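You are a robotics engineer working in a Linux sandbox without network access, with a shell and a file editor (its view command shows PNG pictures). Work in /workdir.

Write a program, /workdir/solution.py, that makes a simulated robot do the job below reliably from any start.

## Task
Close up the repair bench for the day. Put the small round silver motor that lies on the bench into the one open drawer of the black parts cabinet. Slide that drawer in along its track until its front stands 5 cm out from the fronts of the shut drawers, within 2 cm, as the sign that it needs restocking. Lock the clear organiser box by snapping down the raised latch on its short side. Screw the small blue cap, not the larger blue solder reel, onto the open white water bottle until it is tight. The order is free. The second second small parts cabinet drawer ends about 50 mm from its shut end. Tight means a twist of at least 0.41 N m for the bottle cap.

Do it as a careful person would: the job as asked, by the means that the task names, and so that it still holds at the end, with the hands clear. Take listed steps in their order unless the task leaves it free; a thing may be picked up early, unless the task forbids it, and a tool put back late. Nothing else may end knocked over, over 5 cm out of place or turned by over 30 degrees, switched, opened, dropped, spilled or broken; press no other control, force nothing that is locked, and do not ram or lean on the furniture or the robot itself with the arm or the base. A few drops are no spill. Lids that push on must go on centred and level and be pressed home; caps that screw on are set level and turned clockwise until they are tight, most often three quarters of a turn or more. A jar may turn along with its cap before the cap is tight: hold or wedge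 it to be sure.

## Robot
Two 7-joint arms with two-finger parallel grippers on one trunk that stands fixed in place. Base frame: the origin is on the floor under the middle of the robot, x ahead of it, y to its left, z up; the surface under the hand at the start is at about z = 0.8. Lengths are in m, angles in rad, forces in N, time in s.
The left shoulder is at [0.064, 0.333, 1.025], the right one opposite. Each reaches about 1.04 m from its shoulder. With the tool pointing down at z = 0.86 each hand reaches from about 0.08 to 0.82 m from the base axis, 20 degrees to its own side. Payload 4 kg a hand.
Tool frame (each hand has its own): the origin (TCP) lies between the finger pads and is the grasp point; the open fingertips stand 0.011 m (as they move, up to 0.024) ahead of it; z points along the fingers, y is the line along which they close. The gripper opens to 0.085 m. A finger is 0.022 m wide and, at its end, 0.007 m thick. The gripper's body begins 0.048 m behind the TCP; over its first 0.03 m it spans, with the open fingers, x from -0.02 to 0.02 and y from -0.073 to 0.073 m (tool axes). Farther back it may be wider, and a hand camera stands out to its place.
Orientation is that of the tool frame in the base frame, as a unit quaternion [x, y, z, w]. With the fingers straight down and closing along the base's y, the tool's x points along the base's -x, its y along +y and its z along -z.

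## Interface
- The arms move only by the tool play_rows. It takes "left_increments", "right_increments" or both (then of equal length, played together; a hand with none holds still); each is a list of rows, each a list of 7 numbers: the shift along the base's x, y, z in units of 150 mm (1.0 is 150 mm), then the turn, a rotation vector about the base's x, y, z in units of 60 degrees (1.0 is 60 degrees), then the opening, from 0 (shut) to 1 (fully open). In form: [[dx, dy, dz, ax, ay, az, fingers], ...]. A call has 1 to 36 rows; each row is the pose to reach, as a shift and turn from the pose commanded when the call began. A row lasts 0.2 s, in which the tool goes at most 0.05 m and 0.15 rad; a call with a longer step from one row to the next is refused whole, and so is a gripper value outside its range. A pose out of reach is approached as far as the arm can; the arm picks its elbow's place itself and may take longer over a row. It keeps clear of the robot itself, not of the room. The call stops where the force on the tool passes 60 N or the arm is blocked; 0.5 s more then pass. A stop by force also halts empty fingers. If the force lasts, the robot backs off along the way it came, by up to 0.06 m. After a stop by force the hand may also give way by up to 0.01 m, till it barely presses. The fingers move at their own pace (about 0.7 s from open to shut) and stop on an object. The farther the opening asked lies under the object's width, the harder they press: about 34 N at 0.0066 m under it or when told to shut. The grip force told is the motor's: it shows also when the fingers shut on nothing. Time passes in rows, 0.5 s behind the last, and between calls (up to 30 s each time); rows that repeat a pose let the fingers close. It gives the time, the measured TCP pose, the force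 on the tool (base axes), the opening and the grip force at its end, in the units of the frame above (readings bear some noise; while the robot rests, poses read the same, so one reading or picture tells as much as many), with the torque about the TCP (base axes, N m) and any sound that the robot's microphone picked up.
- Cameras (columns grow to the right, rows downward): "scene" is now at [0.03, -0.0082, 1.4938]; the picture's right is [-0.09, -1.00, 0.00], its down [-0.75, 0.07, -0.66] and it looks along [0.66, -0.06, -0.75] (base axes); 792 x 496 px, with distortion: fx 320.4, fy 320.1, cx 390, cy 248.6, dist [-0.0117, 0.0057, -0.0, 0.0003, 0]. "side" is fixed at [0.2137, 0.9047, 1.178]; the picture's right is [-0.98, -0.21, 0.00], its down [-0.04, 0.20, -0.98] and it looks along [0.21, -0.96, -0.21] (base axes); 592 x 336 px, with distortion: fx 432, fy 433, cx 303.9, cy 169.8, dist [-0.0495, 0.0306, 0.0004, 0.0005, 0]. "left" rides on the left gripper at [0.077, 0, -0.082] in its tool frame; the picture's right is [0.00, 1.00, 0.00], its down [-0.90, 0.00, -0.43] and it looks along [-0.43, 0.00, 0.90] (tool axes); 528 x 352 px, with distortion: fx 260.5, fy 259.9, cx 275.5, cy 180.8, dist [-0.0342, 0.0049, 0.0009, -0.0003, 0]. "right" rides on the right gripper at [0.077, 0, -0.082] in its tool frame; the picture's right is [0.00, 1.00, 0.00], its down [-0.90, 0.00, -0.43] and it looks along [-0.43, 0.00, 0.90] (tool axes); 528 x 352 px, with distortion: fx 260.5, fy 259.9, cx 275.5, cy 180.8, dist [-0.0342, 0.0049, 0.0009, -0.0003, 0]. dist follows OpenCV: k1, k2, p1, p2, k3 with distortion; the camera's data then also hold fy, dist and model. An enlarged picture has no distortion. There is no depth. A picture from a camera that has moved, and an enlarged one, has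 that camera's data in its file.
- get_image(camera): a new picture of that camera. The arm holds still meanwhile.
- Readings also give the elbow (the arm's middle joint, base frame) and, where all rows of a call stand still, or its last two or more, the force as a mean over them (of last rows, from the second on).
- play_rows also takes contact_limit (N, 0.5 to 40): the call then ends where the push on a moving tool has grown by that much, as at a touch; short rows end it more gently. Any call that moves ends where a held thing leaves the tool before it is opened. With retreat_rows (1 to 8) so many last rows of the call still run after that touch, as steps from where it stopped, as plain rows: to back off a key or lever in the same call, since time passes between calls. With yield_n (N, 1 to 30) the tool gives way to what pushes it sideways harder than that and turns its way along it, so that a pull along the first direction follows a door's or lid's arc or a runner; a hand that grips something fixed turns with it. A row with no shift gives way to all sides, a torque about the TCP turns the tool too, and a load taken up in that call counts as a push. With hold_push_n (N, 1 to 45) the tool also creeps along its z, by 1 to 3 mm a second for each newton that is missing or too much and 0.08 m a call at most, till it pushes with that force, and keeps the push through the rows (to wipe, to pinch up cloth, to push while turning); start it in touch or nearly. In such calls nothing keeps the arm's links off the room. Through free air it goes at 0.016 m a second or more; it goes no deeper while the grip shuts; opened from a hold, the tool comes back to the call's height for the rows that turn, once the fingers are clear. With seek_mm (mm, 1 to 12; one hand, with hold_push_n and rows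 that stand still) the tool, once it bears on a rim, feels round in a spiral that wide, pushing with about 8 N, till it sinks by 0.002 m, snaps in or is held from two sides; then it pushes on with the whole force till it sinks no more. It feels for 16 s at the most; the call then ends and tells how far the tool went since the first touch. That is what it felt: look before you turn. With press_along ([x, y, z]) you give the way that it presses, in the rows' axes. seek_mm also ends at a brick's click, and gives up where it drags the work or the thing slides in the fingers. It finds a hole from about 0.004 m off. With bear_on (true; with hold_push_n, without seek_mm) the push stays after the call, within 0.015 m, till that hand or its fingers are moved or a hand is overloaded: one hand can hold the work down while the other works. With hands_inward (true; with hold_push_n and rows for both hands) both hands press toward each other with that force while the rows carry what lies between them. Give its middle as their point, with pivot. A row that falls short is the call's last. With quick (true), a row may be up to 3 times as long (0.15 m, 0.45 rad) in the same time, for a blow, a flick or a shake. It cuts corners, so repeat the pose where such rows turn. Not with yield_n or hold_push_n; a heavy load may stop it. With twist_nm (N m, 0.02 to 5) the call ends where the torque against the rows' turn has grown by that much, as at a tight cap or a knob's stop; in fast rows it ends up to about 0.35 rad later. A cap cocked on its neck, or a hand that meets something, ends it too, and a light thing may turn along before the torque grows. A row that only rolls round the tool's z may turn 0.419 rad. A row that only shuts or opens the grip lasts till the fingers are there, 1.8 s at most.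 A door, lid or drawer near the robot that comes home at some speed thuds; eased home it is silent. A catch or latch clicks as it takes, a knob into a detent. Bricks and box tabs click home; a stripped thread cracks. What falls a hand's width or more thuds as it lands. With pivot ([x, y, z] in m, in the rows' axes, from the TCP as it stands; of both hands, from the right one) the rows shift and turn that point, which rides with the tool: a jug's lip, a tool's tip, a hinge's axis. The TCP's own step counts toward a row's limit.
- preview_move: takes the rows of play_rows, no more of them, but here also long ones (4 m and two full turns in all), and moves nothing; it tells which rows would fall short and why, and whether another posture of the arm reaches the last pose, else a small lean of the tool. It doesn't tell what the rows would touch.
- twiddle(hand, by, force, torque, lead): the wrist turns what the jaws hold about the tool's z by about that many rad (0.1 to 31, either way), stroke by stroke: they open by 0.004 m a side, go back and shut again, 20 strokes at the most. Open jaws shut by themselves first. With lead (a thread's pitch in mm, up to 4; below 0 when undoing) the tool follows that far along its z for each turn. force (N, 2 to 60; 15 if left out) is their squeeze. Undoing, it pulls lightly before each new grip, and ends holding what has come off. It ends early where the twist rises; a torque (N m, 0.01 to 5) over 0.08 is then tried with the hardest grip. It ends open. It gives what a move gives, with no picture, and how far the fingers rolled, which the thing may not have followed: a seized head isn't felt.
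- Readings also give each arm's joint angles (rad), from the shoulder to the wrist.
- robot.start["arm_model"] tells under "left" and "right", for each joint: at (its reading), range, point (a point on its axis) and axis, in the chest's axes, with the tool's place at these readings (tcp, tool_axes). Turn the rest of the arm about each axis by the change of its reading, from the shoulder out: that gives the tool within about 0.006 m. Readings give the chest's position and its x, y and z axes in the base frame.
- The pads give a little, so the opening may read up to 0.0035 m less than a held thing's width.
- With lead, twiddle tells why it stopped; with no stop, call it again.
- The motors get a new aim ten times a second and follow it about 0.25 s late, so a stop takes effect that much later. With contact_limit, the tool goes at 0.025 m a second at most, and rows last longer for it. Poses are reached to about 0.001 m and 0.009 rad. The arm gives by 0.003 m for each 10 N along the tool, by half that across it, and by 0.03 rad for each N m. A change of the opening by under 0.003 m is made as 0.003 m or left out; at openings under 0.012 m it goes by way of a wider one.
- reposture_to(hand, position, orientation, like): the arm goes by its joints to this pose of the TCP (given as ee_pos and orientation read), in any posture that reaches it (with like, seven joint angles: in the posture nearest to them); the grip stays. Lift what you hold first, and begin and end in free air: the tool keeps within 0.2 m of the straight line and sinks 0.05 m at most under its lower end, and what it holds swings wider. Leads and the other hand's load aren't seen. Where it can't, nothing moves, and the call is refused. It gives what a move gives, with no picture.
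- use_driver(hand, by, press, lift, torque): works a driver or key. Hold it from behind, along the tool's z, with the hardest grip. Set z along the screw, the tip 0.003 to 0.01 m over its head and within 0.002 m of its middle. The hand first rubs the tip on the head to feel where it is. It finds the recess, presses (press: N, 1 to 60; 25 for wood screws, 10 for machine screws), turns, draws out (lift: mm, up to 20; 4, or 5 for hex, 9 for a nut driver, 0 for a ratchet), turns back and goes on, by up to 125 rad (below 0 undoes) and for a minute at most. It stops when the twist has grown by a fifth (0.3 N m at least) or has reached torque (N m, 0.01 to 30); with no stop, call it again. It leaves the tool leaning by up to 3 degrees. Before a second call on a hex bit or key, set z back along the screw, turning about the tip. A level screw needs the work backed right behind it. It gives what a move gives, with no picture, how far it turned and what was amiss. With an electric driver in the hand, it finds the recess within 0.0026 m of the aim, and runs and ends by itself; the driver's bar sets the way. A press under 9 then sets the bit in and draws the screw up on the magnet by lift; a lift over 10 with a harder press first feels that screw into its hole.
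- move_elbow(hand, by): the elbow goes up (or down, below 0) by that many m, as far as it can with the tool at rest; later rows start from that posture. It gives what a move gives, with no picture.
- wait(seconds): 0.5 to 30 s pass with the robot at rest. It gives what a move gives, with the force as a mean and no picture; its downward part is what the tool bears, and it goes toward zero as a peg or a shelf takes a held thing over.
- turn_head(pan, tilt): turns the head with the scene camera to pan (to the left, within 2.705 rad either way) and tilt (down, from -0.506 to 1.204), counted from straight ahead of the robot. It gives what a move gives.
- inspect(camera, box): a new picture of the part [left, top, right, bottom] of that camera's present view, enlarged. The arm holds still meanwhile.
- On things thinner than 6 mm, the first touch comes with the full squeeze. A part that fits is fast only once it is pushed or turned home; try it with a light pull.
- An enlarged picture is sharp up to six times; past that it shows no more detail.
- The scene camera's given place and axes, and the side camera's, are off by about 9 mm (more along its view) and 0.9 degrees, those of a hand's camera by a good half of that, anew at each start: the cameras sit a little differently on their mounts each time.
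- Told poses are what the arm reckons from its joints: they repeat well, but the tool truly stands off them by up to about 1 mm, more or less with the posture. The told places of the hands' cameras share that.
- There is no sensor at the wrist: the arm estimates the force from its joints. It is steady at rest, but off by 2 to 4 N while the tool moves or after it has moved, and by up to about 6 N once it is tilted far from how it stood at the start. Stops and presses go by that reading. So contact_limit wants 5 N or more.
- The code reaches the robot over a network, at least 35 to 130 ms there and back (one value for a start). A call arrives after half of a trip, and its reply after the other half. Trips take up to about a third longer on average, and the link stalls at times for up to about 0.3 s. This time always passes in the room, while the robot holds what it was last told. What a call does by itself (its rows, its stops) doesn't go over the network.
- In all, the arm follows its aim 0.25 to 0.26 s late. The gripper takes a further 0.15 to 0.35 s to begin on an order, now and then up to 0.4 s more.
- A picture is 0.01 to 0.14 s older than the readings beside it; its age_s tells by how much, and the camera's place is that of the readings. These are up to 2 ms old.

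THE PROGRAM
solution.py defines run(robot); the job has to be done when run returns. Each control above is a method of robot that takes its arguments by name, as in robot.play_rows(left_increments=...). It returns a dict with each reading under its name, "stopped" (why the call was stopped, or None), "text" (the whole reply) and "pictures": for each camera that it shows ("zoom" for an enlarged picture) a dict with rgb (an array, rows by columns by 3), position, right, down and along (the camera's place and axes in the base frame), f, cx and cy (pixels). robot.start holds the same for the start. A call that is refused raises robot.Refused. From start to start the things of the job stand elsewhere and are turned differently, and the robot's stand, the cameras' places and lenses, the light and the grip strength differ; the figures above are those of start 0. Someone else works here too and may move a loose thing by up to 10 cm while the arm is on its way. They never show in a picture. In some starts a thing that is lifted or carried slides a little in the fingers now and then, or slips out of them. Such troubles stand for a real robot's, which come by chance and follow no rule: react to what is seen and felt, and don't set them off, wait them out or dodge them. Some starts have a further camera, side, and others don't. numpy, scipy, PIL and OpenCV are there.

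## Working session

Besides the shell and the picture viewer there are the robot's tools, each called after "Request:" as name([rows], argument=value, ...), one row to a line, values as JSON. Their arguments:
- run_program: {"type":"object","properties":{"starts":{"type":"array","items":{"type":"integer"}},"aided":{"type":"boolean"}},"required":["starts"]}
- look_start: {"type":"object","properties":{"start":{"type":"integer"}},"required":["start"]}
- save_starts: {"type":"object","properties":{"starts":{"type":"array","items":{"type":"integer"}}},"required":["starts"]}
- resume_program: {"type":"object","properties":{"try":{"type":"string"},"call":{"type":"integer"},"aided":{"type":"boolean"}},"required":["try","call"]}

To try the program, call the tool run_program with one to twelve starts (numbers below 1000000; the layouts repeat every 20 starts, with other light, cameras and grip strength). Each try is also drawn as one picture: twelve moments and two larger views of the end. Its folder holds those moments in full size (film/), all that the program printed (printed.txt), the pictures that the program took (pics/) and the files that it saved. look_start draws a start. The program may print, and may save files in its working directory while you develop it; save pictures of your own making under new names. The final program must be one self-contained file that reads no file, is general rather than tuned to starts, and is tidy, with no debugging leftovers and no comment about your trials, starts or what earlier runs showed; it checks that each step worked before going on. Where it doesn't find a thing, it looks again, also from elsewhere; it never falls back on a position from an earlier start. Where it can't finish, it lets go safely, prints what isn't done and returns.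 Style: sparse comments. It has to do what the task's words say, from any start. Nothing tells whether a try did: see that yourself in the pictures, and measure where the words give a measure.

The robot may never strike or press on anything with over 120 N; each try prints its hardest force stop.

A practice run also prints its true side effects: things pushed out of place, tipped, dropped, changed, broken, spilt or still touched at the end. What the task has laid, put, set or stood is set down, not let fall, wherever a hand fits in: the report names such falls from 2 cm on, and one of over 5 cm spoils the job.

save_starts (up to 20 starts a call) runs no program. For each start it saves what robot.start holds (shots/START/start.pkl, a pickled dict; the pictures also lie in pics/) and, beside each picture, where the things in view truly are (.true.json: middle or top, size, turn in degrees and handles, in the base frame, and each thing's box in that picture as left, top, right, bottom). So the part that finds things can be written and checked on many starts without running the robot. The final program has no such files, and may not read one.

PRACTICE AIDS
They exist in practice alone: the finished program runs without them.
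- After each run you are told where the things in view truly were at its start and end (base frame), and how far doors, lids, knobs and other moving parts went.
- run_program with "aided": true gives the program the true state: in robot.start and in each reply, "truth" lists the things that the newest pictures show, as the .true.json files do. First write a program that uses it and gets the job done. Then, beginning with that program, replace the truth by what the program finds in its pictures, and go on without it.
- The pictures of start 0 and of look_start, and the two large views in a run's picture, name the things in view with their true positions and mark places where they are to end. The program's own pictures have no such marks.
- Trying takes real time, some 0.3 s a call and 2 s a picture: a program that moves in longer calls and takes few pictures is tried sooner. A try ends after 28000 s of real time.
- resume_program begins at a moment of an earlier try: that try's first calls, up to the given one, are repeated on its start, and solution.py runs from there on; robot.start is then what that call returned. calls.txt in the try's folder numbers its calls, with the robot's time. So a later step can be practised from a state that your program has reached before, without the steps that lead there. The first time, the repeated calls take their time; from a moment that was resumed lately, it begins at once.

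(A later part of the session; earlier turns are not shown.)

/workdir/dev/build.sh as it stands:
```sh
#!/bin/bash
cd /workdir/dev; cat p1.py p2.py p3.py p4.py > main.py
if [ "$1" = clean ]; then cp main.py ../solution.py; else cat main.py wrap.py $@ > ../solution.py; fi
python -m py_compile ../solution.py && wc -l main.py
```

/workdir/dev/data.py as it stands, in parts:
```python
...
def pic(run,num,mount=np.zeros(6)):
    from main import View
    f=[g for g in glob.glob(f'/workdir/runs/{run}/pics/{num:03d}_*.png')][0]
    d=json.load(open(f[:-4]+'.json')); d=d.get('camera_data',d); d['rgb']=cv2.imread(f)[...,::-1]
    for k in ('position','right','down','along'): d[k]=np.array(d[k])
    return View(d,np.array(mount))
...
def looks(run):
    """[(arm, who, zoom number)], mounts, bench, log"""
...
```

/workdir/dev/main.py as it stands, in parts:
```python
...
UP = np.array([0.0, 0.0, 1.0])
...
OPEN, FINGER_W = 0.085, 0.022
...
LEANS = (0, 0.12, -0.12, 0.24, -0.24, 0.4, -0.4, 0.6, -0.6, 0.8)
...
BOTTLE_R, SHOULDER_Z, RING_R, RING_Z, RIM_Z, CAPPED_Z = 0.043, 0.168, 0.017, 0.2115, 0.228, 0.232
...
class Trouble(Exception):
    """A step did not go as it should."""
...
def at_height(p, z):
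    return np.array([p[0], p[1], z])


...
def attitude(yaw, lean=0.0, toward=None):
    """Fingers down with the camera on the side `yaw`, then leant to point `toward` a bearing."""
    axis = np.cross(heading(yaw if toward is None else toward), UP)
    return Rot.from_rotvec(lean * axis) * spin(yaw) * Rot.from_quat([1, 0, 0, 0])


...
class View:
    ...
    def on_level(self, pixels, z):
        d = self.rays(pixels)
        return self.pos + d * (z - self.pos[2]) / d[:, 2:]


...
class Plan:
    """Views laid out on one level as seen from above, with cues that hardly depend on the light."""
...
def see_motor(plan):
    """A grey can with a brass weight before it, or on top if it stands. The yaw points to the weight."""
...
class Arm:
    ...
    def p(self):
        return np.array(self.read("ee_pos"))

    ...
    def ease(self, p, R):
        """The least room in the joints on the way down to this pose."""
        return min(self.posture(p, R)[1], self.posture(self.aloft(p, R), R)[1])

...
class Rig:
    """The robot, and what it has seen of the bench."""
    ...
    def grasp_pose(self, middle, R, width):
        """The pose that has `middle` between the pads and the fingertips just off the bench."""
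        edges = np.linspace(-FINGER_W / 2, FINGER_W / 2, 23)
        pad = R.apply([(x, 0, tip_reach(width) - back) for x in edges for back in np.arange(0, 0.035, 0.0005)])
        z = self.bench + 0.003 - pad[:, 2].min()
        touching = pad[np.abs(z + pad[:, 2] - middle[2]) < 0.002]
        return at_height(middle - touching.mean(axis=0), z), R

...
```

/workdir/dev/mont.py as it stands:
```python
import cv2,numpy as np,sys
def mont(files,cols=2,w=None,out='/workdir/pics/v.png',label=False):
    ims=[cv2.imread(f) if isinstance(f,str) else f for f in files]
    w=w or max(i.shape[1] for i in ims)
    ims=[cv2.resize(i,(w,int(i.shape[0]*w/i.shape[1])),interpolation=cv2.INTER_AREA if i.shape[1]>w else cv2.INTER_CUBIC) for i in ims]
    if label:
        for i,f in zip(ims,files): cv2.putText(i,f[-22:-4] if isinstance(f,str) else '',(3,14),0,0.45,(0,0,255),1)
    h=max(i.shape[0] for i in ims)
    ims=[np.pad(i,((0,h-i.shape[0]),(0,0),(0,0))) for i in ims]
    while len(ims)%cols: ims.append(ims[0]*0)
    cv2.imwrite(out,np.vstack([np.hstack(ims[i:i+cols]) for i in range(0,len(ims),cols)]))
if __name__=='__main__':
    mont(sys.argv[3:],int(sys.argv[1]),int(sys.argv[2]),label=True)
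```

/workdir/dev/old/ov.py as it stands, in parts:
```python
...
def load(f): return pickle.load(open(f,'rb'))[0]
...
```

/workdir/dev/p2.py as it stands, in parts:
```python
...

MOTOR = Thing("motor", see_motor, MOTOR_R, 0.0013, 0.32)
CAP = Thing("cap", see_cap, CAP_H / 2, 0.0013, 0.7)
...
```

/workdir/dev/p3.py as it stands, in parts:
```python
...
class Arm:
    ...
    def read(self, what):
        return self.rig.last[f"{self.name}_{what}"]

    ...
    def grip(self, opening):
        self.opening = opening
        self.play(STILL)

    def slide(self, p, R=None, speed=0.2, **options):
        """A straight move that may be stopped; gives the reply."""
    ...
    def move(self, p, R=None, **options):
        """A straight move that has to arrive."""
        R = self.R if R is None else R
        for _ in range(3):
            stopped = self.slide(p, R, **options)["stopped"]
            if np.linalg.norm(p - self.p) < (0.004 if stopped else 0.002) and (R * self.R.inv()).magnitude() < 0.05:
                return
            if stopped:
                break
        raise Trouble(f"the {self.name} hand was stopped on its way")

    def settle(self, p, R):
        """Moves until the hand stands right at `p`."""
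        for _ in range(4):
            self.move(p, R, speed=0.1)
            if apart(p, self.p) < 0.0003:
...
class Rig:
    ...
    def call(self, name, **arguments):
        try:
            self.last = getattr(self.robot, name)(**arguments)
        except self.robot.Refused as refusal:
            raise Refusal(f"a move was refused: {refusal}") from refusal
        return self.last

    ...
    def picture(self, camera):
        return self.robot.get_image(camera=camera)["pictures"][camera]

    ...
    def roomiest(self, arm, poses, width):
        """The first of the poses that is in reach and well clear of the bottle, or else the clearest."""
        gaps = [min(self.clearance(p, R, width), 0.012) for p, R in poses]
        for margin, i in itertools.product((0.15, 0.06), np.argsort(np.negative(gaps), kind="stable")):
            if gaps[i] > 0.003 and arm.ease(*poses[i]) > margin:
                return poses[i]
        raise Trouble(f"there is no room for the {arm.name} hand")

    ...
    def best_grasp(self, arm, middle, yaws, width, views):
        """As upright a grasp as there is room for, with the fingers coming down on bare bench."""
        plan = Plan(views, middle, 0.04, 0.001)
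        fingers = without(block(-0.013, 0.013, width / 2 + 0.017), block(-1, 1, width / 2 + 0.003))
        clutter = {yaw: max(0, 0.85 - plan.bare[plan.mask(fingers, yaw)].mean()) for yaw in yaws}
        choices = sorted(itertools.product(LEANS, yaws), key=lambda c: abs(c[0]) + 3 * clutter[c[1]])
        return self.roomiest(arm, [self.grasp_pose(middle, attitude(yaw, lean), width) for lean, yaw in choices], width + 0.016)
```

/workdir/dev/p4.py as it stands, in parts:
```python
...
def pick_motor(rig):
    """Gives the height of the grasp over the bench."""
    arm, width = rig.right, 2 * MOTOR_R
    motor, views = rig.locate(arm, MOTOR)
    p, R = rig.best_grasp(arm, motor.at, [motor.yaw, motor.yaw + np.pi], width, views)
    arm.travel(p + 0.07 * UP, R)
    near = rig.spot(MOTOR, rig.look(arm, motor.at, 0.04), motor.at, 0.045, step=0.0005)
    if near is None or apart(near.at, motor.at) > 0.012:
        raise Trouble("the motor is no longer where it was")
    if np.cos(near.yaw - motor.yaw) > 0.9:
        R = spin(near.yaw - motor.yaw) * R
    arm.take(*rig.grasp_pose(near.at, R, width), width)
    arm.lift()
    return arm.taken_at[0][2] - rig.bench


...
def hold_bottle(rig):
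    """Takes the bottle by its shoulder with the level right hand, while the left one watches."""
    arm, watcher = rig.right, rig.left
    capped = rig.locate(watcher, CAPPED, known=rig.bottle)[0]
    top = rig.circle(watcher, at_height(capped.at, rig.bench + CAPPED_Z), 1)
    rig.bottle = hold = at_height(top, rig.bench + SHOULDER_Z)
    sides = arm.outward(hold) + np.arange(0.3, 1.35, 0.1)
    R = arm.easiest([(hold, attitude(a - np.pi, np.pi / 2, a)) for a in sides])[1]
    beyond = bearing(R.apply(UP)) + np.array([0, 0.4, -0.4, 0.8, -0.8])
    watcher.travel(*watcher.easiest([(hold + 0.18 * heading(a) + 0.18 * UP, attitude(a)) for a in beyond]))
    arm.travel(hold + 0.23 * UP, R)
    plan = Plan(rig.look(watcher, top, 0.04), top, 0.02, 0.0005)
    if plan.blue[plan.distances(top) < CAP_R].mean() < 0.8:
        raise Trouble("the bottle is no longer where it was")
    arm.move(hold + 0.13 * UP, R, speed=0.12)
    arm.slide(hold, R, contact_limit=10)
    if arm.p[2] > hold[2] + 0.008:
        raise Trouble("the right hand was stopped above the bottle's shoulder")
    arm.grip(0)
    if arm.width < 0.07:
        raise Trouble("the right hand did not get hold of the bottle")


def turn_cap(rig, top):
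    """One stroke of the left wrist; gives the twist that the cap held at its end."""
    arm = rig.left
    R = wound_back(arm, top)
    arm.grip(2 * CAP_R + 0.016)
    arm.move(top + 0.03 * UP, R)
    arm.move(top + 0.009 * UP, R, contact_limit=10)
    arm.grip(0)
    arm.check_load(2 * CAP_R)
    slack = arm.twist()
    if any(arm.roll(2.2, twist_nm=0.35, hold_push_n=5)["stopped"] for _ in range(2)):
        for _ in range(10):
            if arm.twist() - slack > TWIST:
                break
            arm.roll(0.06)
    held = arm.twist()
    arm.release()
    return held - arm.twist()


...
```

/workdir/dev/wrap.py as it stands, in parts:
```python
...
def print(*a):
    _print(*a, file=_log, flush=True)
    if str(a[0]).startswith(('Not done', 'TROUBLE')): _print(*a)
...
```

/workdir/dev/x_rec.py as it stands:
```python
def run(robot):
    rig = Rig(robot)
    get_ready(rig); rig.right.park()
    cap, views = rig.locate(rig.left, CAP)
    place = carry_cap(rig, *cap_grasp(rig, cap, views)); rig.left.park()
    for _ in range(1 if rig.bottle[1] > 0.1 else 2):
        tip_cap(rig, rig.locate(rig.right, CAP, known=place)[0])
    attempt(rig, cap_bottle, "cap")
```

```bash
cd /workdir/dev; cat > t_motor.py <<'E'
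import sys,glob,re,numpy as np
from data import *
import main as M
res=[]
for f in sorted(glob.glob('/workdir/runs/01[7-9]*/log.txt')+glob.glob('/workdir/runs/024*/log.txt')):
    run=f.split('/')[-2]
    try: L,mounts,bench,log=looks(run)
    except Exception as e: continue
    seen=[np.array(x.split(),float) for x in re.findall(r'spot motor [\d.]+ \[(.*?)\]',log)]
    out=[];done=[]
    for arm,who,n in L:
        if who not in('locate','clear_place'): continue
        z=pic(run,n,mounts[arm]); 
        prev=max(int(p.split('/')[-1][:3]) for p in glob.glob(f'/workdir/runs/{run}/pics/*_{arm}.png') if int(p.split('/')[-1][:3])<n)
        w=pic(run,prev,mounts[arm])
        if any(np.linalg.norm(w.pos-d)<0.03 for d in done): continue
        done.append(w.pos)
        c=z.on_level(z.size/2,bench+0.01)[0]
        plan=M.Plan([w,z],c,0.15,0.0013,skip=seen)
        r=M.see_motor(plan)
        out.append(f"{r.score:.2f}"+(f"@{r.at[:2]}#{n}" if r.score>0.2 else ''))
    print(run,' '.join(out),flush=True)
E
timeout 550 python t_motor.py
```

```text
017_start41 0.06 0.04 0.05 0.01
017_start42 0.02 0.04 0.07 0.01
017_start43 0.06 0.04 0.01 0.00
017_start44 0.03 0.05 0.09 0.03
017_start45 0.04 0.06 0.02 0.02
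017_start46 0.07 0.04 0.06 0.02
018_start41 0.06 0.62@[ 0.43 -0.07]#87
018_start45 0.04 0.02
018_start46 0.07 0.01
019_start47 0.05 0.05 0.01 0.00
019_start48 0.01 0.04 0.01 0.01
019_start49 0.07 0.04 0.02 0.03
019_start50 0.01 0.09 0.01 0.00
019_start51 0.01 0.09 0.04 0.01
019_start52 0.01 0.06 0.02 0.01 0.06 0.06 0.02 0.14
019_start53 0.01 0.07 0.01 0.01
019_start54 0.02 0.04 0.07 0.01
024_start29 0.08 0.05 0.02 0.03
024_start68 0.00 0.04 0.01 0.01
024_start72 0.03 0.04 0.02 0.01
024_start73 0.02 0.07 0.01 0.01
024_start74 0.02 0.05 0.07 0.03 0.00 0.03
024_start76 0.05 0.05 0.02 0.03
```

```bash
cd /workdir/dev; cat > t_reach.py <<'E'
import pickle,sys,numpy as np,itertools
import main as M
class R: pass
r=R(); r.start=pickle.load(open('/workdir/shots/0/start.pkl','rb'))
rig=M.Rig(r); arm=rig.right
def best(at,yaw,dy,leans):
    b=-1
    for lean in leans:
        for y in [yaw+s+d for s in (0,np.pi) for d in dy]:
            e=arm.ease(*rig.grasp_pose(at,M.attitude(y,lean),0.02)); b=max(b,e)
            if b>0.15: return b
    return b
for x in (0.17,0.2,0.23,0.26):
  for y in (-0.25,-0.33,-0.41):
    at=np.array([x,y,0.81]); yaws=np.arange(0,np.pi,np.pi/10)
    print(x,y,np.array([best(at,w,(0,),M.LEANS) for w in yaws]).round(2),np.array([best(at,w,(0,.3,-.3),M.LEANS+(-0.8,)) for w in yaws]).round(2),flush=True)
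E
timeout 550 python t_reach.py
```

```text
0.17 -0.25 [ 0.07  0.1   0.11  0.1   0.07  0.08  0.07 -0.03  0.07  0.08] [0.1  0.11 0.11 0.11 0.1  0.08 0.08 0.07 0.08 0.08]
0.17 -0.33 [ 0.03  0.03  0.05  0.06  0.01 -0.07  0.01  0.06  0.04  0.03] [0.03 0.04 0.06 0.06 0.06 0.03 0.06 0.06 0.06 0.04]
0.17 -0.41 [ 0.07  0.08  0.07 -0.03  0.07  0.08  0.07  0.1   0.11  0.1 ] [0.1  0.08 0.08 0.07 0.08 0.08 0.1  0.11 0.11 0.11]
0.2 -0.25 [0.15 0.14 0.14 0.14 0.13 0.1  0.1  0.06 0.11 0.11] [0.15 0.15 0.14 0.14 0.15 0.13 0.1  0.12 0.11 0.15]
0.2 -0.33 [ 0.12  0.11  0.08  0.08  0.08 -0.02  0.08  0.08  0.08  0.11] [0.12 0.12 0.11 0.08 0.08 0.08 0.08 0.08 0.11 0.12]
0.2 -0.41 [0.15 0.11 0.12 0.06 0.09 0.1  0.13 0.14 0.14 0.14] [0.15 0.15 0.12 0.12 0.1  0.12 0.14 0.14 0.14 0.15]
0.23 -0.25 [0.15 0.14 0.14 0.16 0.17 0.13 0.13 0.15 0.14 0.18] [0.15 0.15 0.15 0.17 0.17 0.17 0.15 0.15 0.15 0.18]
0.23 -0.33 [0.14 0.14 0.16 0.12 0.14 0.04 0.13 0.12 0.16 0.14] [0.14 0.16 0.16 0.16 0.14 0.14 0.13 0.16 0.16 0.16]
0.23 -0.41 [0.15 0.15 0.14 0.15 0.13 0.13 0.17 0.15 0.14 0.14] [0.15 0.15 0.16 0.15 0.15 0.17 0.17 0.16 0.15 0.15]
0.26 -0.25 [0.21 0.22 0.21 0.19 0.15 0.18 0.17 0.18 0.22 0.18] [0.18 0.22 0.18 0.19 0.15 0.15 0.18 0.22 0.18 0.18]
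0.26 -0.33 [0.17 0.16 0.17 0.2  0.16 0.11 0.15 0.2  0.17 0.16] [0.17 0.16 0.16 0.2  0.2  0.15 0.2  0.2  0.16 0.16]
0.26 -0.41 [0.21 0.18 0.22 0.18 0.17 0.18 0.15 0.18 0.21 0.22] [0.18 0.18 0.18 0.22 0.18 0.15 0.15 0.18 0.18 0.22]
```

```bash
cd /workdir/runs; for f in 01[7-9]*/log.txt 02*/log.txt; do echo $f $(grep -A1 "look left hold_bottle" $f | grep play_ | cut -c1-150); done | grep play_ | cut -c1-260; grep -n "52[0-9]\.[0-9] s\|51[0-9]\.[0-9] s" 024_start76/calls.txt
```

```text
022_start62/log.txt t=641 play_ r {'contact_limit': 10} p=[0.4127 0.3354 0.9688] w=0.0851 F=[0.2, 1.1, 1.1] Tz=-0.17 q7=-0.278
023_start62/log.txt t=303 play_ r {'contact_limit': 10} p=[0.4073 0.3369 0.9684] w=0.0851 F=[-0.1, 0.5, -0.7] Tz=-0.37 q7=-0.272
024_start29/log.txt t=469 play_ r {'contact_limit': 10} p=[0.3784 0.009 0.9687] w=0.0852 F=[-1.2, 2.1, 3.2] Tz=-0.28 q7=-0.115
024_start68/log.txt t=553 play_ r {'contact_limit': 10} p=[0.3489 0.117 0.9681] w=0.0853 F=[-1.0, 1.8, 3.3] Tz=-0.24 q7=-0.162
024_start72/log.txt t=510 play_ r {'contact_limit': 10} p=[0.3914 0.2878 0.9689] w=0.0853 F=[-1.6, -1.7, 2.3] Tz=0.01 q7=-0.195
024_start73/log.txt t=552 play_ r {'contact_limit': 10} p=[0.4145 0.2649 0.968 ] w=0.0853 F=[-3.5, -0.9, -0.3] Tz=-0.56 q7=-0.169
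024_start74/log.txt t=501 play_ r {'contact_limit': 10} p=[0.2986 0.052 0.9683] w=0.0853 F=[-1.2, -3.4, 0.5] Tz=-0.29 q7=-0.082
024_start76/log.txt t=522 play_ r {'contact_limit': 10} p=[0.4281 0.0946 0.9784] w=0.0851 F=[-0.1, 0.0, 3.9] Tz=-0.1 q7=-0.237 stopped in row 5 (right hand): the forc t=569 play_ r {'contact_limit': 10} p=[0.4275 0.0946 0.9665] w=0.0851 F=[1.9, 0.8, 6.0] Tz=-0
274:274 513.4 s reposture_to
275:275 514.3 s play_rows
276:276 514.4 s get_image
277:277 514.4 s inspect
278:278 516.3 s play_rows
279:279 522.2 s play_rows
280:280 523.9 s play_rows
```

```bash
cd /workdir/dev; cat > x_hold.py <<'E'
def run(robot):
    rig = Rig(robot); arm = rig.right
    print("TROUBLE info", arm.p, arm.R.as_matrix().round(2).tolist(), arm.read("wrist_force"), arm.read("joint angles"), arm.read("elbow"))
    rig.picture("left"); rig.picture("scene"); rig.picture("right")
    p, R = arm.p, arm.R
    for i in range(1, 13):
        arm.slide(p - 0.01 * i * UP, R, speed=0.025)
        r = rig.call("wait", seconds=0.5)
        print("TROUBLE", arm.p, r["right_wrist_force"], r["right_wrist_torque"])
    rig.picture("left"); rig.picture("scene"); rig.picture("right")
    rig.robot.inspect(camera="left", box=[130, 60, 400, 240])
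E
cat > x_arm.py <<'E'
import pickle as _p
_S = _p.load(open('/workdir/shots/0/start.pkl','rb')) if False else None
E
./build.sh x_hold.py; grep -n "arm_model" ../runs/024_start76/calls.txt | head -2
```

```text
1188 main.py
```

Request:
resume_program(try="024_start76", call=278, aided=true)

```text
start 76: the program ran to its end; ended at 545 s after 31 calls; force stops 0; side effects: water bottle is still touched; picture: runs/025_start76/film.png
truly, at the start (base frame, m): rumble motor middle [0.373, -0.02, 0.81], turned 58.0 degrees; second second small parts cabinet drawer inside top [0.787, -0.282, 0.958], turned -90.0 degrees; second second small parts cabinet drawer middle [0.785, -0.282, 0.975], slid to 0.1248 (shut 0.0, open 0.125); organiser latch middle [0.597, 0.315, 0.845], turned to 80.0 degrees (shut 0.0, open 80.0); water bottle middle [0.428, 0.095, 0.914], turned -166.0 degrees; bottle cap middle [0.32, -0.04, 0.808], turned -90.0 degrees; circuit board middle [0.53, -0.09, 0.809], turned -90.0 degrees; spray bottle trigger middle [0.615, -0.438, 1.025], turned to -0.0 degrees (shut 0.0, open 20.0); rear cover middle [0.53, -0.23, 0.808], turned -101.0 degrees
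truly, at the end (base frame, m): rumble motor middle [0.849, -0.279, 0.968], turned 18.0 degrees; second second small parts cabinet drawer middle [0.863, -0.282, 0.975], slid to 0.0468 (shut 0.0, open 0.125); organiser latch middle [0.597, 0.326, 0.833], turned to -0.0 degrees (shut 0.0, open 80.0); water bottle middle [0.428, 0.095, 0.914], turned -166.0 degrees; bottle cap middle [0.428, 0.095, 1.025], turned -124.0 degrees; circuit board middle [0.53, 0.04, 0.809], turned -82.0 degrees; circuit board middle [0.53, -0.09, 0.809], turned -90.0 degrees; iron cord middle [0.669, 0.026, 0.806]; brass wool middle [0.685, 0.066, 0.815], turned -70.0 degrees; tip cleaner holder middle [0.685, 0.066, 0.811], turned -70.0 degrees; diamond four-key contact pad middle [0.551, 0.353, 0.805], turned -90.0 degrees; large two-key contact pad middle [0.533, 0.362, 0.806], turned -90.0 degrees; wide four-key contact pad middle [0.545, 0.36, 0.803], turned -90.0 degrees; controller bumper middle [0.588, 0.342, 0.806], turned -90.0 degrees; compartment divider middle [0.54, 0.391, 0.821], turned -90.0 degrees; soldering iron middle [0.773, 0.13, 0.838], turned -90.0 degrees
truly, parts that move: second second small parts cabinet drawer slides from 0 (shut) to 125 (open) mm: 124.8 at the start, 46.8 to 124.8 on the way, 46.8 at the end; organiser latch turns from 0 (shut) to 80 (open) degrees: 80 at the start, -0 to 80 on the way, -0 at the end; spray bottle trigger turns from 0 (shut) to 20 (open) degrees: -0 at the start, -0 to -0 on the way, -0 at the end; organiser lid turns from 0 (shut) to 185 (open) degrees: -0 at the start, -0 to -0 on the way, -0 at the end; top second small parts cabinet drawer slides from 0 (shut) to 125 (open) mm: 0 at the start, 0 to 0 on the way, 0 at the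 end; top third small parts cabinet drawer slides from 0 (shut) to 125 (open) mm: 0 at the start, 0 to 0 on the way, 0 at the end; top left small parts cabinet drawer slides from 0 (shut) to 125 (open) mm: 0 at the start, 0 to 0 on the way, 0 at the end; second third small parts cabinet drawer slides from 0 (shut) to 125 (open) mm: 0 at the start, 0 to 0 on the way, 0 at the end
TROUBLE info [0.427  0.0947 1.0966] [[0.0, -1.0, -0.1], [0.0, -0.1, 1.0], [-1.0, 0.0, 0.0]] [-0.8, 0.5, 4.2] [0.269, 0.63, -0.021, 1.957, -1.724, 1.459, -0.545] [0.301, -0.2689, 1.365]
TROUBLE [0.4271 0.0946 1.0869] [-0.8, 0.0, 3.6] [-0.32, -0.11, -0.2]
TROUBLE [0.427  0.0946 1.0763] [-0.5, 0.1, 4.1] [-0.48, -0.25, -0.09]
TROUBLE [0.427  0.0946 1.0666] [-0.2, -0.5, 4.1] [-0.49, -0.32, -0.02]
TROUBLE [0.4273 0.0947 1.0567] [-0.7, 0.7, 4.1] [-0.64, -0.32, -0.01]
TROUBLE [0.427  0.0946 1.0466] [-0.7, 0.0, 4.5] [-0.68, -0.36, -0.25]
TROUBLE [0.4272 0.0946 1.0364] [0.1, 0.0, 4.3] [-0.43, -0.37, -0.2]
TROUBLE [0.4268 0.0946 1.0273] [-0.7, -0.1, 3.2] [-0.38, -0.18, -0.16]
TROUBLE [0.4268 0.0947 1.016 ] [-0.2, 0.1, 2.6] [-0.38, -0.08, -0.14]
TROUBLE [0.4267 0.0948 1.0072] [-0.5, 0.7, 3.1] [-0.31, -0.25, -0.13]
TROUBLE [0.4271 0.0946 0.9963] [-0.8, 0.5, 3.6] [-0.33, -0.43, -0.18]
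TROUBLE [0.427  0.0945 0.9862] [0.0, 0.3, 3.7] [-0.4, -0.29, -0.06]
TROUBLE [0.4279 0.0958 0.9791] [0.9, 0.7, 7.3] [-0.48, -0.43, -0.15]
```

```bash
cd /workdir/runs; ls 025_start76/pics | grep png | tr '\n' ' '; python ../dev/mont.py 2 640 $(ls 025_start76/pics/*.png | tail -4)
```

```text
319_left.png 320_scene.png 321_right.png 347_left.png 348_scene.png 349_right.png 350_zoom.png 
```

View /workdir/pics/v.png

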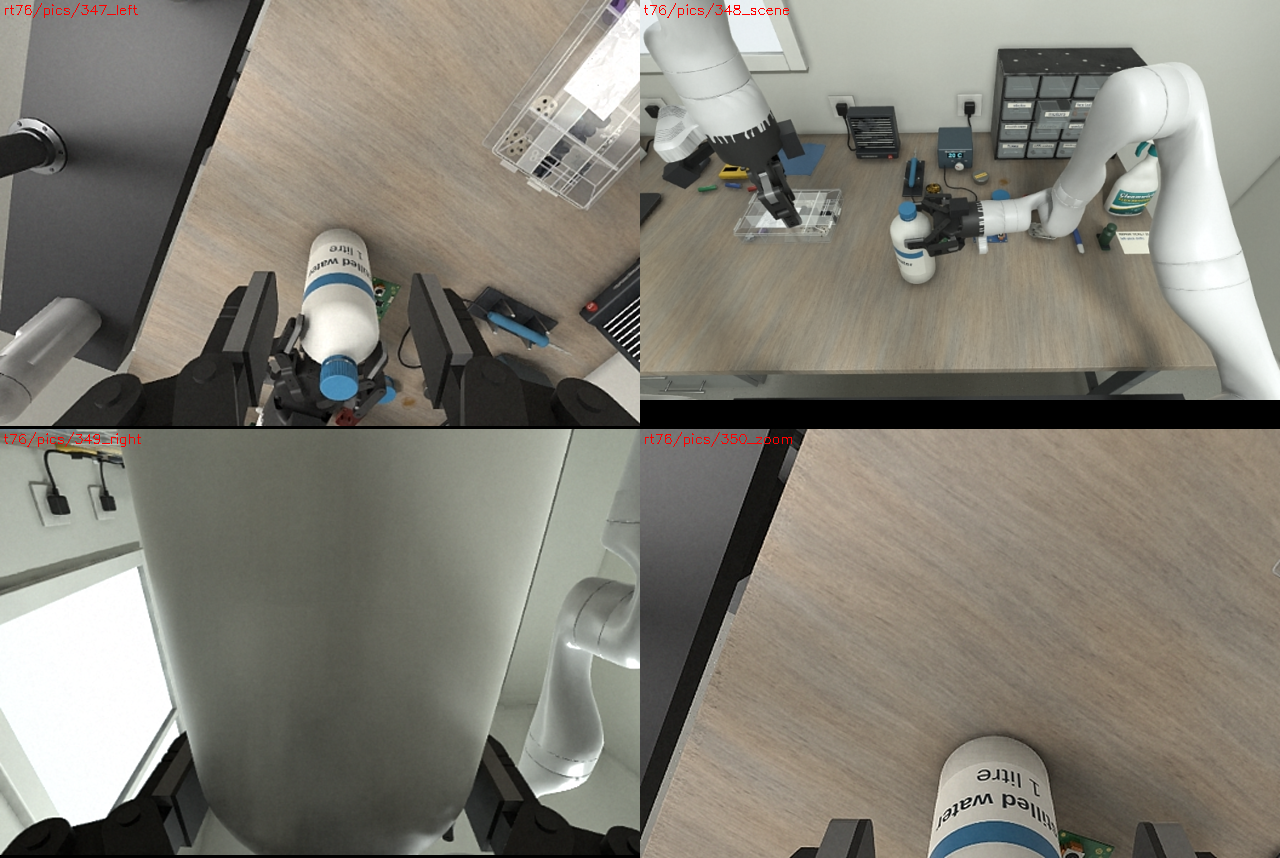

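```bash
cd /workdir/dev; cat > x_hold.py <<'E'
def run(robot):
    rig = Rig(robot); arm = rig.right
    p, R = arm.p, arm.R
    for z in (0.995, 0.99, 0.985, 0.98, 0.975, 0.97, 0.965):
        arm.slide(at_height(p, z), R, speed=0.05)
        r = rig.call("wait", seconds=0.5)
        print("TROUBLE open", arm.p, r["right_wrist_force"], r["right_wrist_torque"], arm.width)
        arm.grip(0)
        r = rig.call("wait", seconds=0.5)
        print("TROUBLE shut", arm.p, r["right_wrist_force"], r["right_wrist_torque"], arm.width)
        arm.grip(OPEN)
E
./build.sh x_hold.py
```

```text
1188 main.py
```

Request:
resume_program(try="024_start76", call=278, aided=true)

```text
start 76: the program ran to its end; ended at 564 s after 35 calls; force stops 0; side effects: none; picture: runs/026_start76/film.png
truly, at the start (base frame, m): rumble motor middle [0.373, -0.02, 0.81], turned 58.0 degrees; second second small parts cabinet drawer inside top [0.787, -0.282, 0.958], turned -90.0 degrees; second second small parts cabinet drawer middle [0.785, -0.282, 0.975], slid to 0.1248 (shut 0.0, open 0.125); organiser latch middle [0.597, 0.315, 0.845], turned to 80.0 degrees (shut 0.0, open 80.0); water bottle middle [0.428, 0.095, 0.914], turned -166.0 degrees; bottle cap middle [0.32, -0.04, 0.808], turned -90.0 degrees; circuit board middle [0.53, -0.09, 0.809], turned -90.0 degrees; spray bottle trigger middle [0.615, -0.438, 1.025], turned to -0.0 degrees (shut 0.0, open 20.0); rear cover middle [0.53, -0.23, 0.808], turned -101.0 degrees
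truly, at the end (base frame, m): rumble motor middle [0.849, -0.279, 0.968], turned 18.0 degrees; second second small parts cabinet drawer middle [0.863, -0.282, 0.975], slid to 0.0468 (shut 0.0, open 0.125); organiser latch middle [0.597, 0.326, 0.833], turned to -0.0 degrees (shut 0.0, open 80.0); water bottle middle [0.426, 0.099, 0.914], turned -159.0 degrees; bottle cap middle [0.426, 0.099, 1.025], turned -116.0 degrees; circuit board middle [0.53, 0.04, 0.809], turned -82.0 degrees; circuit board middle [0.53, -0.09, 0.809], turned -90.0 degrees; iron cord middle [0.669, 0.026, 0.806]; brass wool middle [0.685, 0.066, 0.815], turned -70.0 degrees; tip cleaner holder middle [0.685, 0.066, 0.811], turned -70.0 degrees; diamond four-key contact pad middle [0.551, 0.353, 0.805], turned -90.0 degrees; large two-key contact pad middle [0.533, 0.362, 0.806], turned -90.0 degrees; wide four-key contact pad middle [0.545, 0.36, 0.803], turned -90.0 degrees; controller bumper middle [0.588, 0.342, 0.806], turned -90.0 degrees; soldering iron middle [0.773, 0.13, 0.838], turned -90.0 degrees; compartment divider middle [0.54, 0.391, 0.821], turned -90.0 degrees
truly, parts that move: second second small parts cabinet drawer slides from 0 (shut) to 125 (open) mm: 124.8 at the start, 46.8 to 124.8 on the way, 46.8 at the end; organiser latch turns from 0 (shut) to 80 (open) degrees: 80 at the start, -0 to 80 on the way, -0 at the end; spray bottle trigger turns from 0 (shut) to 20 (open) degrees: -0 at the start, -0 to -0 on the way, -0 at the end
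TROUBLE open [0.4272 0.0944 0.9953] [-1.1, 0.0, 3.9] [-0.65, -0.31, -0.22] 0.0851
TROUBLE shut [0.4283 0.095  1.0109] [1.7, -2.4, 30.0] [-0.39, -0.07, -0.32] 0.0339
TROUBLE open [0.4257 0.0946 0.9735] [1.4, 0.1, 4.6] [-0.34, -0.24, -0.09] 0.0851
TROUBLE shut [0.426  0.0943 0.9737] [0.3, -0.3, 3.6] [-0.38, -0.03, -0.26] 0.0829
TROUBLE open [0.4266 0.0943 0.9851] [-0.7, -1.1, 2.9] [-0.26, -0.27, -0.33] 0.0851
TROUBLE shut [0.4277 0.0939 0.9883] [0.9, -2.4, 8.5] [-0.32, -0.34, -0.43] 0.0755
TROUBLE open [0.4258 0.0947 0.9766] [1.6, -0.4, 4.7] [-0.6, -0.25, 0.03] 0.0851
TROUBLE shut [0.4256 0.0948 0.977 ] [0.5, -1.2, 4.3] [-0.72, -0.25, -0.11] 0.0824
TROUBLE open [0.4262 0.0951 0.9748] [-0.5, 0.2, 3.8] [-0.46, -0.28, -0.08] 0.0851
TROUBLE shut [0.4271 0.0949 0.9751] [0.5, 0.1, 3.7] [-0.43, -0.15, -0.17] 0.0824
TROUBLE open [0.4265 0.0945 0.9699] [-0.9, 0.3, 4.0] [-0.48, -0.23, -0.09] 0.0851
TROUBLE shut [0.4275 0.0942 0.9702] [0.8, 0.4, 4.1] [-0.47, -0.32, -0.07] 0.0824
TROUBLE open [0.4268 0.0946 0.9658] [-0.6, 0.0, 3.6] [-0.25, -0.29, -0.14] 0.0851
TROUBLE shut [0.4274 0.0943 0.9651] [-1.0, -0.1, 3.5] [-0.3, -0.31, -0.26] 0.0824
```

```bash
cd /workdir/dev; grep -n "left the tool" ../runs/0*/log.txt | cut -c1-150; grep -B3 "left the tool" ../runs/019_start52/log.txt | grep play_ | cut -c1-120
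python - <<'E'
s=open('p4.py').read()
old=s[s.index('    arm.slide(hold, R, contact_limit=10)\n'):s.index('def turn_cap')]
new='''    for _ in range(3):
        arm.grip(OPEN)
        arm.slide(hold, R, contact_limit=10)
        if arm.p[2] > hold[2] + 0.016:
            break
        arm.grip(0)
        if arm.width > 2 * BOTTLE_R - 0.007 and arm.p[2] < hold[2] + 0.008:
            return
    raise Trouble("the right hand did not get hold of the bottle")


'''
s=s.replace(old,new)
s=s.replace("motor.at, 0.045, step=0.0005)","motor.at, 0.045, step=0.0005, strictness=0.45)")
open('p4.py','w').write(s)
s=open('p2.py').read()
s=s.replace('MOTOR_R, 0.0013, 0.32)','MOTOR_R, 0.0013, 0.23)')
open('p2.py','w').write(s)
s=open('p3.py').read()
old=s[s.index('        choices = sorted(itertools.product(LEANS'):]
new='''        choices = sorted(itertools.product(LEANS, yaws), key=lambda c: abs(c[0]) + 3 * clutter[c[1]])

        def grasps(*skews):
            return [self.grasp_pose(middle, attitude(yaw + skew, lean), width) for lean, yaw in choices for skew in skews]

        try:
            return self.roomiest(arm, grasps(0), width + 0.016)
        except Trouble:
            return self.roomiest(arm, grasps(0.25, -0.25), width + 0.016)


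'''
s=s.replace(old,new)
open('p3.py','w').write(s)
E
./build.sh x_rec.py
```

```text
../runs/019_start52/log.txt:91:   t=368 repos l {} p=[ 0.3328 -0.0216  1.1406] w=0.0 F=[2.1, 0.5, -2.8] Tz=0.0 q7=-1.091 thud stopped (left hand): the
../runs/019_start52/log.txt:111:   t=438 repos l {} p=[0.3798 0.0714 1.143 ] w=0.0 F=[0.9, 2.2, -1.9] Tz=-0.1 q7=-1.499 thud stopped (left hand): the 
../runs/021_start66/log.txt:39:   t=307 play_ r {} p=[ 0.4684 -0.0341  0.8448] w=0.0 F=[-0.2, -1.8, 1.2] Tz=0.05 q7=-2.876  stopped in row 3 (right ha
../runs/023_start62/log.txt:21:   t=175 play_ r {} p=[ 0.379  -0.1155  0.8673] w=0.0 F=[-0.5, -1.3, -1.0] Tz=-0.16 q7=-0.649  stopped in row 13 (right
../runs/023_start69/log.txt:28:   t=236 play_ r {} p=[ 0.3343 -0.199   0.8674] w=0.0 F=[1.5, 3.1, 3.5] Tz=0.17 q7=2.515  stopped in row 10 (right hand
../runs/024_start68/log.txt:50:   t=256 repos r {} p=[ 0.3698 -0.4259  1.1493] w=0.0 F=[-0.7, -0.6, -1.1] Tz=0.11 q7=-2.264 thud stopped (right hand):
../runs/024_start76/log.txt:62:   t=282 repos r {} p=[ 0.3618 -0.1014  1.1407] w=0.0 F=[-1.3, 1.4, -0.5] Tz=0.22 q7=0.257 thud stopped (right hand): t
   t=361 play_ l {'contact_limit': 10} p=[ 0.3183 -0.0408  0.826 ] w=0.05 F=[1.3, -0.5, -1.4] Tz=0.05 q7=-1.0  
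   t=430 play_ l {'contact_limit': 10} p=[ 0.3243 -0.0316  0.826 ] w=0.0492 F=[0.7, -0.5, -0.7] Tz=-0.13 q7=-1.016  
1199 main.py
```

Request:
run_program(starts=[69,81,84], aided=true)

```text
start 69: the program ran to its end; ended at 676 s after 367 calls; force stops 0; side effects: none; picture: runs/027_start69/film.png
truly, at the start (base frame, m): rumble motor middle [0.239, -0.392, 0.81], turned 90.0 degrees; second second small parts cabinet drawer inside top [0.737, -0.281, 0.958], turned -90.0 degrees; second second small parts cabinet drawer middle [0.735, -0.281, 0.975], slid to 0.1248 (shut 0.0, open 0.125); organiser latch middle [0.547, 0.315, 0.845], turned to 80.0 degrees (shut 0.0, open 80.0); water bottle middle [0.378, 0.007, 0.914], turned 110.0 degrees; spray bottle trigger middle [0.565, -0.438, 1.025], turned to -0.0 degrees (shut 0.0, open 20.0); bottle cap middle [0.27, -0.04, 0.808], turned -90.0 degrees; rear cover middle [0.48, -0.23, 0.808], turned -101.0 degrees; circuit board middle [0.48, 0.04, 0.809], turned -82.0 degrees; circuit board middle [0.48, -0.09, 0.809], turned -90.0 degrees; tested stamp middle [0.45, -0.385, 0.838], turned 0.0 degrees
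truly, at the end (base frame, m): rumble motor middle [0.239, -0.392, 0.81], turned 90.0 degrees; second second small parts cabinet drawer inside top [0.737, -0.281, 0.958], turned -90.0 degrees; second second small parts cabinet drawer middle [0.735, -0.281, 0.975], slid to 0.1248 (shut 0.0, open 0.125); organiser latch middle [0.547, 0.315, 0.845], turned to 80.0 degrees (shut 0.0, open 80.0); water bottle middle [0.377, 0.007, 0.914], turned 110.0 degrees; spray bottle trigger middle [0.565, -0.438, 1.025], turned to -0.0 degrees (shut 0.0, open 20.0); spray bottle middle [0.565, -0.475, 0.935], turned -90.0 degrees; flex film bag middle [0.509, 0.482, 0.841], its own corners [[0.484, 0.52, 0.842], [0.488, 0.442, 0.837], [0.527, 0.452, 0.842], [0.536, 0.516, 0.841]], 100% lying open; compartment divider middle [0.489, 0.507, 0.821], turned -90.0 degrees; flex film bag middle [0.516, 0.473, 0.84], its own corners [[0.481, 0.524, 0.841], [0.484, 0.427, 0.835], [0.548, 0.424, 0.841], [0.552, 0.517, 0.837]], 100% lying open; direction pad middle [0.477, 0.552, 0.806], turned -90.0 degrees; direction pad middle [0.494, 0.526, 0.806], turned -65.0 degrees; repair ticket middle [0.45, -0.48, 0.8], turned -90.0 degrees; organiser lid middle [0.537, 0.447, 0.849], turned to -0.0 degrees (shut 0.0, open 185.0); tested stamp middle [0.45, -0.385, 0.838], turned 0.0 degrees; boot-shaped trigger middle [0.53, 0.433, 0.824], turned -90.0 degrees
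truly, parts that move: second second small parts cabinet drawer slides from 0 (shut) to 125 (open) mm: 124.8 at the start, 124.8 to 124.8 on the way, 124.8 at the end; organiser latch turns from 0 (shut) to 80 (open) degrees: 80 at the start, 80 to 80 on the way, 80 at the end; spray bottle trigger turns from 0 (shut) to 20 (open) degrees: -0 at the start, -0 to -0 on the way, -0 at the end; organiser lid turns from 0 (shut) to 185 (open) degrees: -0 at the start, -0 to -0 on the way, -0 at the end; top second small parts cabinet drawer slides from 0 (shut) to 125 (open) mm: 0 at the start, 0 to 0 on the way, 0 at the end; top left small parts cabinet drawer slides from 0 (shut) to 125 (open) mm: 0 at the start, 0 to 0 on the way, 0 at the end; top third small parts cabinet drawer slides from 0 (shut) to 125 (open) mm: 0 at the start, 0 to 0 on the way, 0 at the end
TROUBLE the left hand was stopped, or lost what it carried ['cap_bottle:1153', 'start_cap:1081', 'pick_cap:1047', 'ready_cap:1027', 'carry_cap:974', 'travel:577', 'reposture:586']

start 81: the program crashed; ended at 176 s after 92 calls; force stops 0; side effects: water bottle/cap is still touched; picture: runs/027_start81/film.png
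truly, at the start (base frame, m): rumble motor middle [0.423, -0.067, 0.81], turned -151.0 degrees; second second small parts cabinet drawer inside top [0.787, -0.232, 0.958], turned -90.0 degrees; second second small parts cabinet drawer middle [0.785, -0.232, 0.975], slid to 0.1248 (shut 0.0, open 0.125); organiser latch middle [0.597, 0.365, 0.845], turned to 80.0 degrees (shut 0.0, open 80.0); water bottle middle [0.555, 0.224, 0.914], turned -167.0 degrees; spray bottle trigger middle [0.615, -0.388, 1.025], turned to -0.0 degrees (shut 0.0, open 20.0); bottle cap middle [0.32, 0.01, 0.808], turned -90.0 degrees; rear cover middle [0.53, -0.18, 0.808], turned -101.0 degrees; circuit board middle [0.53, -0.04, 0.809], turned -90.0 degrees
truly, at the end (base frame, m): rumble motor middle [0.423, -0.067, 0.81], turned -151.0 degrees; second second small parts cabinet drawer inside top [0.787, -0.232, 0.958], turned -90.0 degrees; second second small parts cabinet drawer middle [0.785, -0.232, 0.975], slid to 0.1248 (shut 0.0, open 0.125); organiser latch middle [0.597, 0.365, 0.845], turned to 80.0 degrees (shut 0.0, open 80.0); water bottle middle [0.555, 0.224, 0.914], turned -167.0 degrees; bottle cap middle [0.338, -0.183, 0.817], turned 44.0 degrees; rear cover middle [0.53, -0.18, 0.808], turned -101.0 degrees; tested stamp middle [0.5, -0.335, 0.838], turned 0.0 degrees; cleaning brush middle [0.56, -0.27, 0.808], turned 0.0 degrees; circuit board middle [0.53, -0.04, 0.809], turned -90.0 degrees; repair ticket middle [0.5, -0.43, 0.8], turned -90.0 degrees; rear cover middle [0.64, -0.18, 0.808], turned -90.0 degrees; solder reel middle [0.65, -0.08, 0.812], turned -90.0 degrees; circuit board middle [0.53, 0.09, 0.809], turned -82.0 degrees; spray bottle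 middle [0.615, -0.425, 0.935], turned -90.0 degrees; flex film bag middle [0.559, 0.532, 0.841], its own corners [[0.534, 0.569, 0.842], [0.538, 0.492, 0.837], [0.577, 0.502, 0.842], [0.586, 0.566, 0.841]], 100% lying open
truly, parts that move: second second small parts cabinet drawer slides from 0 (shut) to 125 (open) mm: 124.8 at the start, 124.8 to 124.8 on the way, 124.8 at the end; organiser latch turns from 0 (shut) to 80 (open) degrees: 80 at the start, 80 to 80 on the way, 80 at the end; spray bottle trigger turns from 0 (shut) to 20 (open) degrees: -0 at the start, -0 to -0 on the way, -0 at the end; organiser lid turns from 0 (shut) to 185 (open) degrees: -0 at the start, -0 to -0 on the way, -0 at the end
Traceback (most recent call last):
  File "solution.py", line 1273, in run
    tip_cap(rig, rig.locate(rig.right, CAP, known=place)[0])
    ~~~~~~~^^^^^^^^^^^^^^^^^^^^^^^^^^^^^^^^^^^^^^^^^^^^^^^^^
  File "solution.py", line 1001, in tip_cap
    arm.move(end[0] + 0.02 * UP, end[1])
    ~~~~~~~~^^^^^^^^^^^^^^^^^^^^^^^^^^^^
  File "solution.py", line 542, in move
    raise Trouble(f"the {self.name} hand was stopped on its way")
<run_path>.Trouble: the right hand was stopped on its way

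start 84: the program ran to its end; ended at 602 s after 326 calls; force stops 0; side effects: none; picture: runs/027_start84/film.png
truly, at the start (base frame, m): rumble motor middle [0.39, -0.138, 0.81], turned 153.0 degrees; second second small parts cabinet drawer inside top [0.787, -0.282, 0.958], turned -90.0 degrees; second second small parts cabinet drawer middle [0.785, -0.282, 0.975], slid to 0.1248 (shut 0.0, open 0.125); organiser latch middle [0.597, 0.315, 0.845], turned to 80.0 degrees (shut 0.0, open 80.0); water bottle middle [0.334, 0.083, 0.914], turned -71.0 degrees; bottle cap middle [0.32, -0.04, 0.808], turned -90.0 degrees; spray bottle trigger middle [0.615, -0.438, 1.025], turned to -0.0 degrees (shut 0.0, open 20.0)
truly, at the end (base frame, m): rumble motor middle [0.39, -0.138, 0.81], turned 153.0 degrees; second second small parts cabinet drawer inside top [0.787, -0.282, 0.958], turned -90.0 degrees; second second small parts cabinet drawer middle [0.785, -0.282, 0.975], slid to 0.1248 (shut 0.0, open 0.125); organiser latch middle [0.597, 0.315, 0.845], turned to 80.0 degrees (shut 0.0, open 80.0); water bottle middle [0.334, 0.083, 0.914], turned -72.0 degrees; spray bottle trigger middle [0.615, -0.438, 1.025], turned to -0.0 degrees (shut 0.0, open 20.0); spray bottle middle [0.615, -0.475, 0.935], turned -90.0 degrees; flex film bag middle [0.559, 0.482, 0.841], its own corners [[0.534, 0.519, 0.842], [0.538, 0.442, 0.837], [0.577, 0.452, 0.842], [0.586, 0.516, 0.841]], 100% lying open; compartment divider middle [0.54, 0.507, 0.821], turned -90.0 degrees; direction pad middle [0.527, 0.552, 0.806], turned -90.0 degrees; flex film bag middle [0.566, 0.473, 0.84], its own corners [[0.531, 0.524, 0.841], [0.534, 0.427,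 0.835], [0.598, 0.424, 0.841], [0.602, 0.517, 0.837]], 100% lying open; repair ticket middle [0.5, -0.48, 0.8], turned -90.0 degrees; direction pad middle [0.544, 0.526, 0.806], turned -65.0 degrees; tested stamp middle [0.5, -0.385, 0.838], turned 0.0 degrees; organiser lid middle [0.587, 0.447, 0.849], turned to -0.0 degrees (shut 0.0, open 185.0); compartment divider middle [0.54, 0.391, 0.821], turned -90.0 degrees
truly, parts that move: second second small parts cabinet drawer slides from 0 (shut) to 125 (open) mm: 124.8 at the start, 124.8 to 124.8 on the way, 124.8 at the end; organiser latch turns from 0 (shut) to 80 (open) degrees: 80 at the start, 80 to 80 on the way, 80 at the end; spray bottle trigger turns from 0 (shut) to 20 (open) degrees: -0 at the start, -0 to -0 on the way, -0 at the end; organiser lid turns from 0 (shut) to 185 (open) degrees: -0 at the start, -0 to -0 on the way, -0 at the end; top second small parts cabinet drawer slides from 0 (shut) to 125 (open) mm: 0 at the start, 0 to 0 on the way, 0 at the end
```

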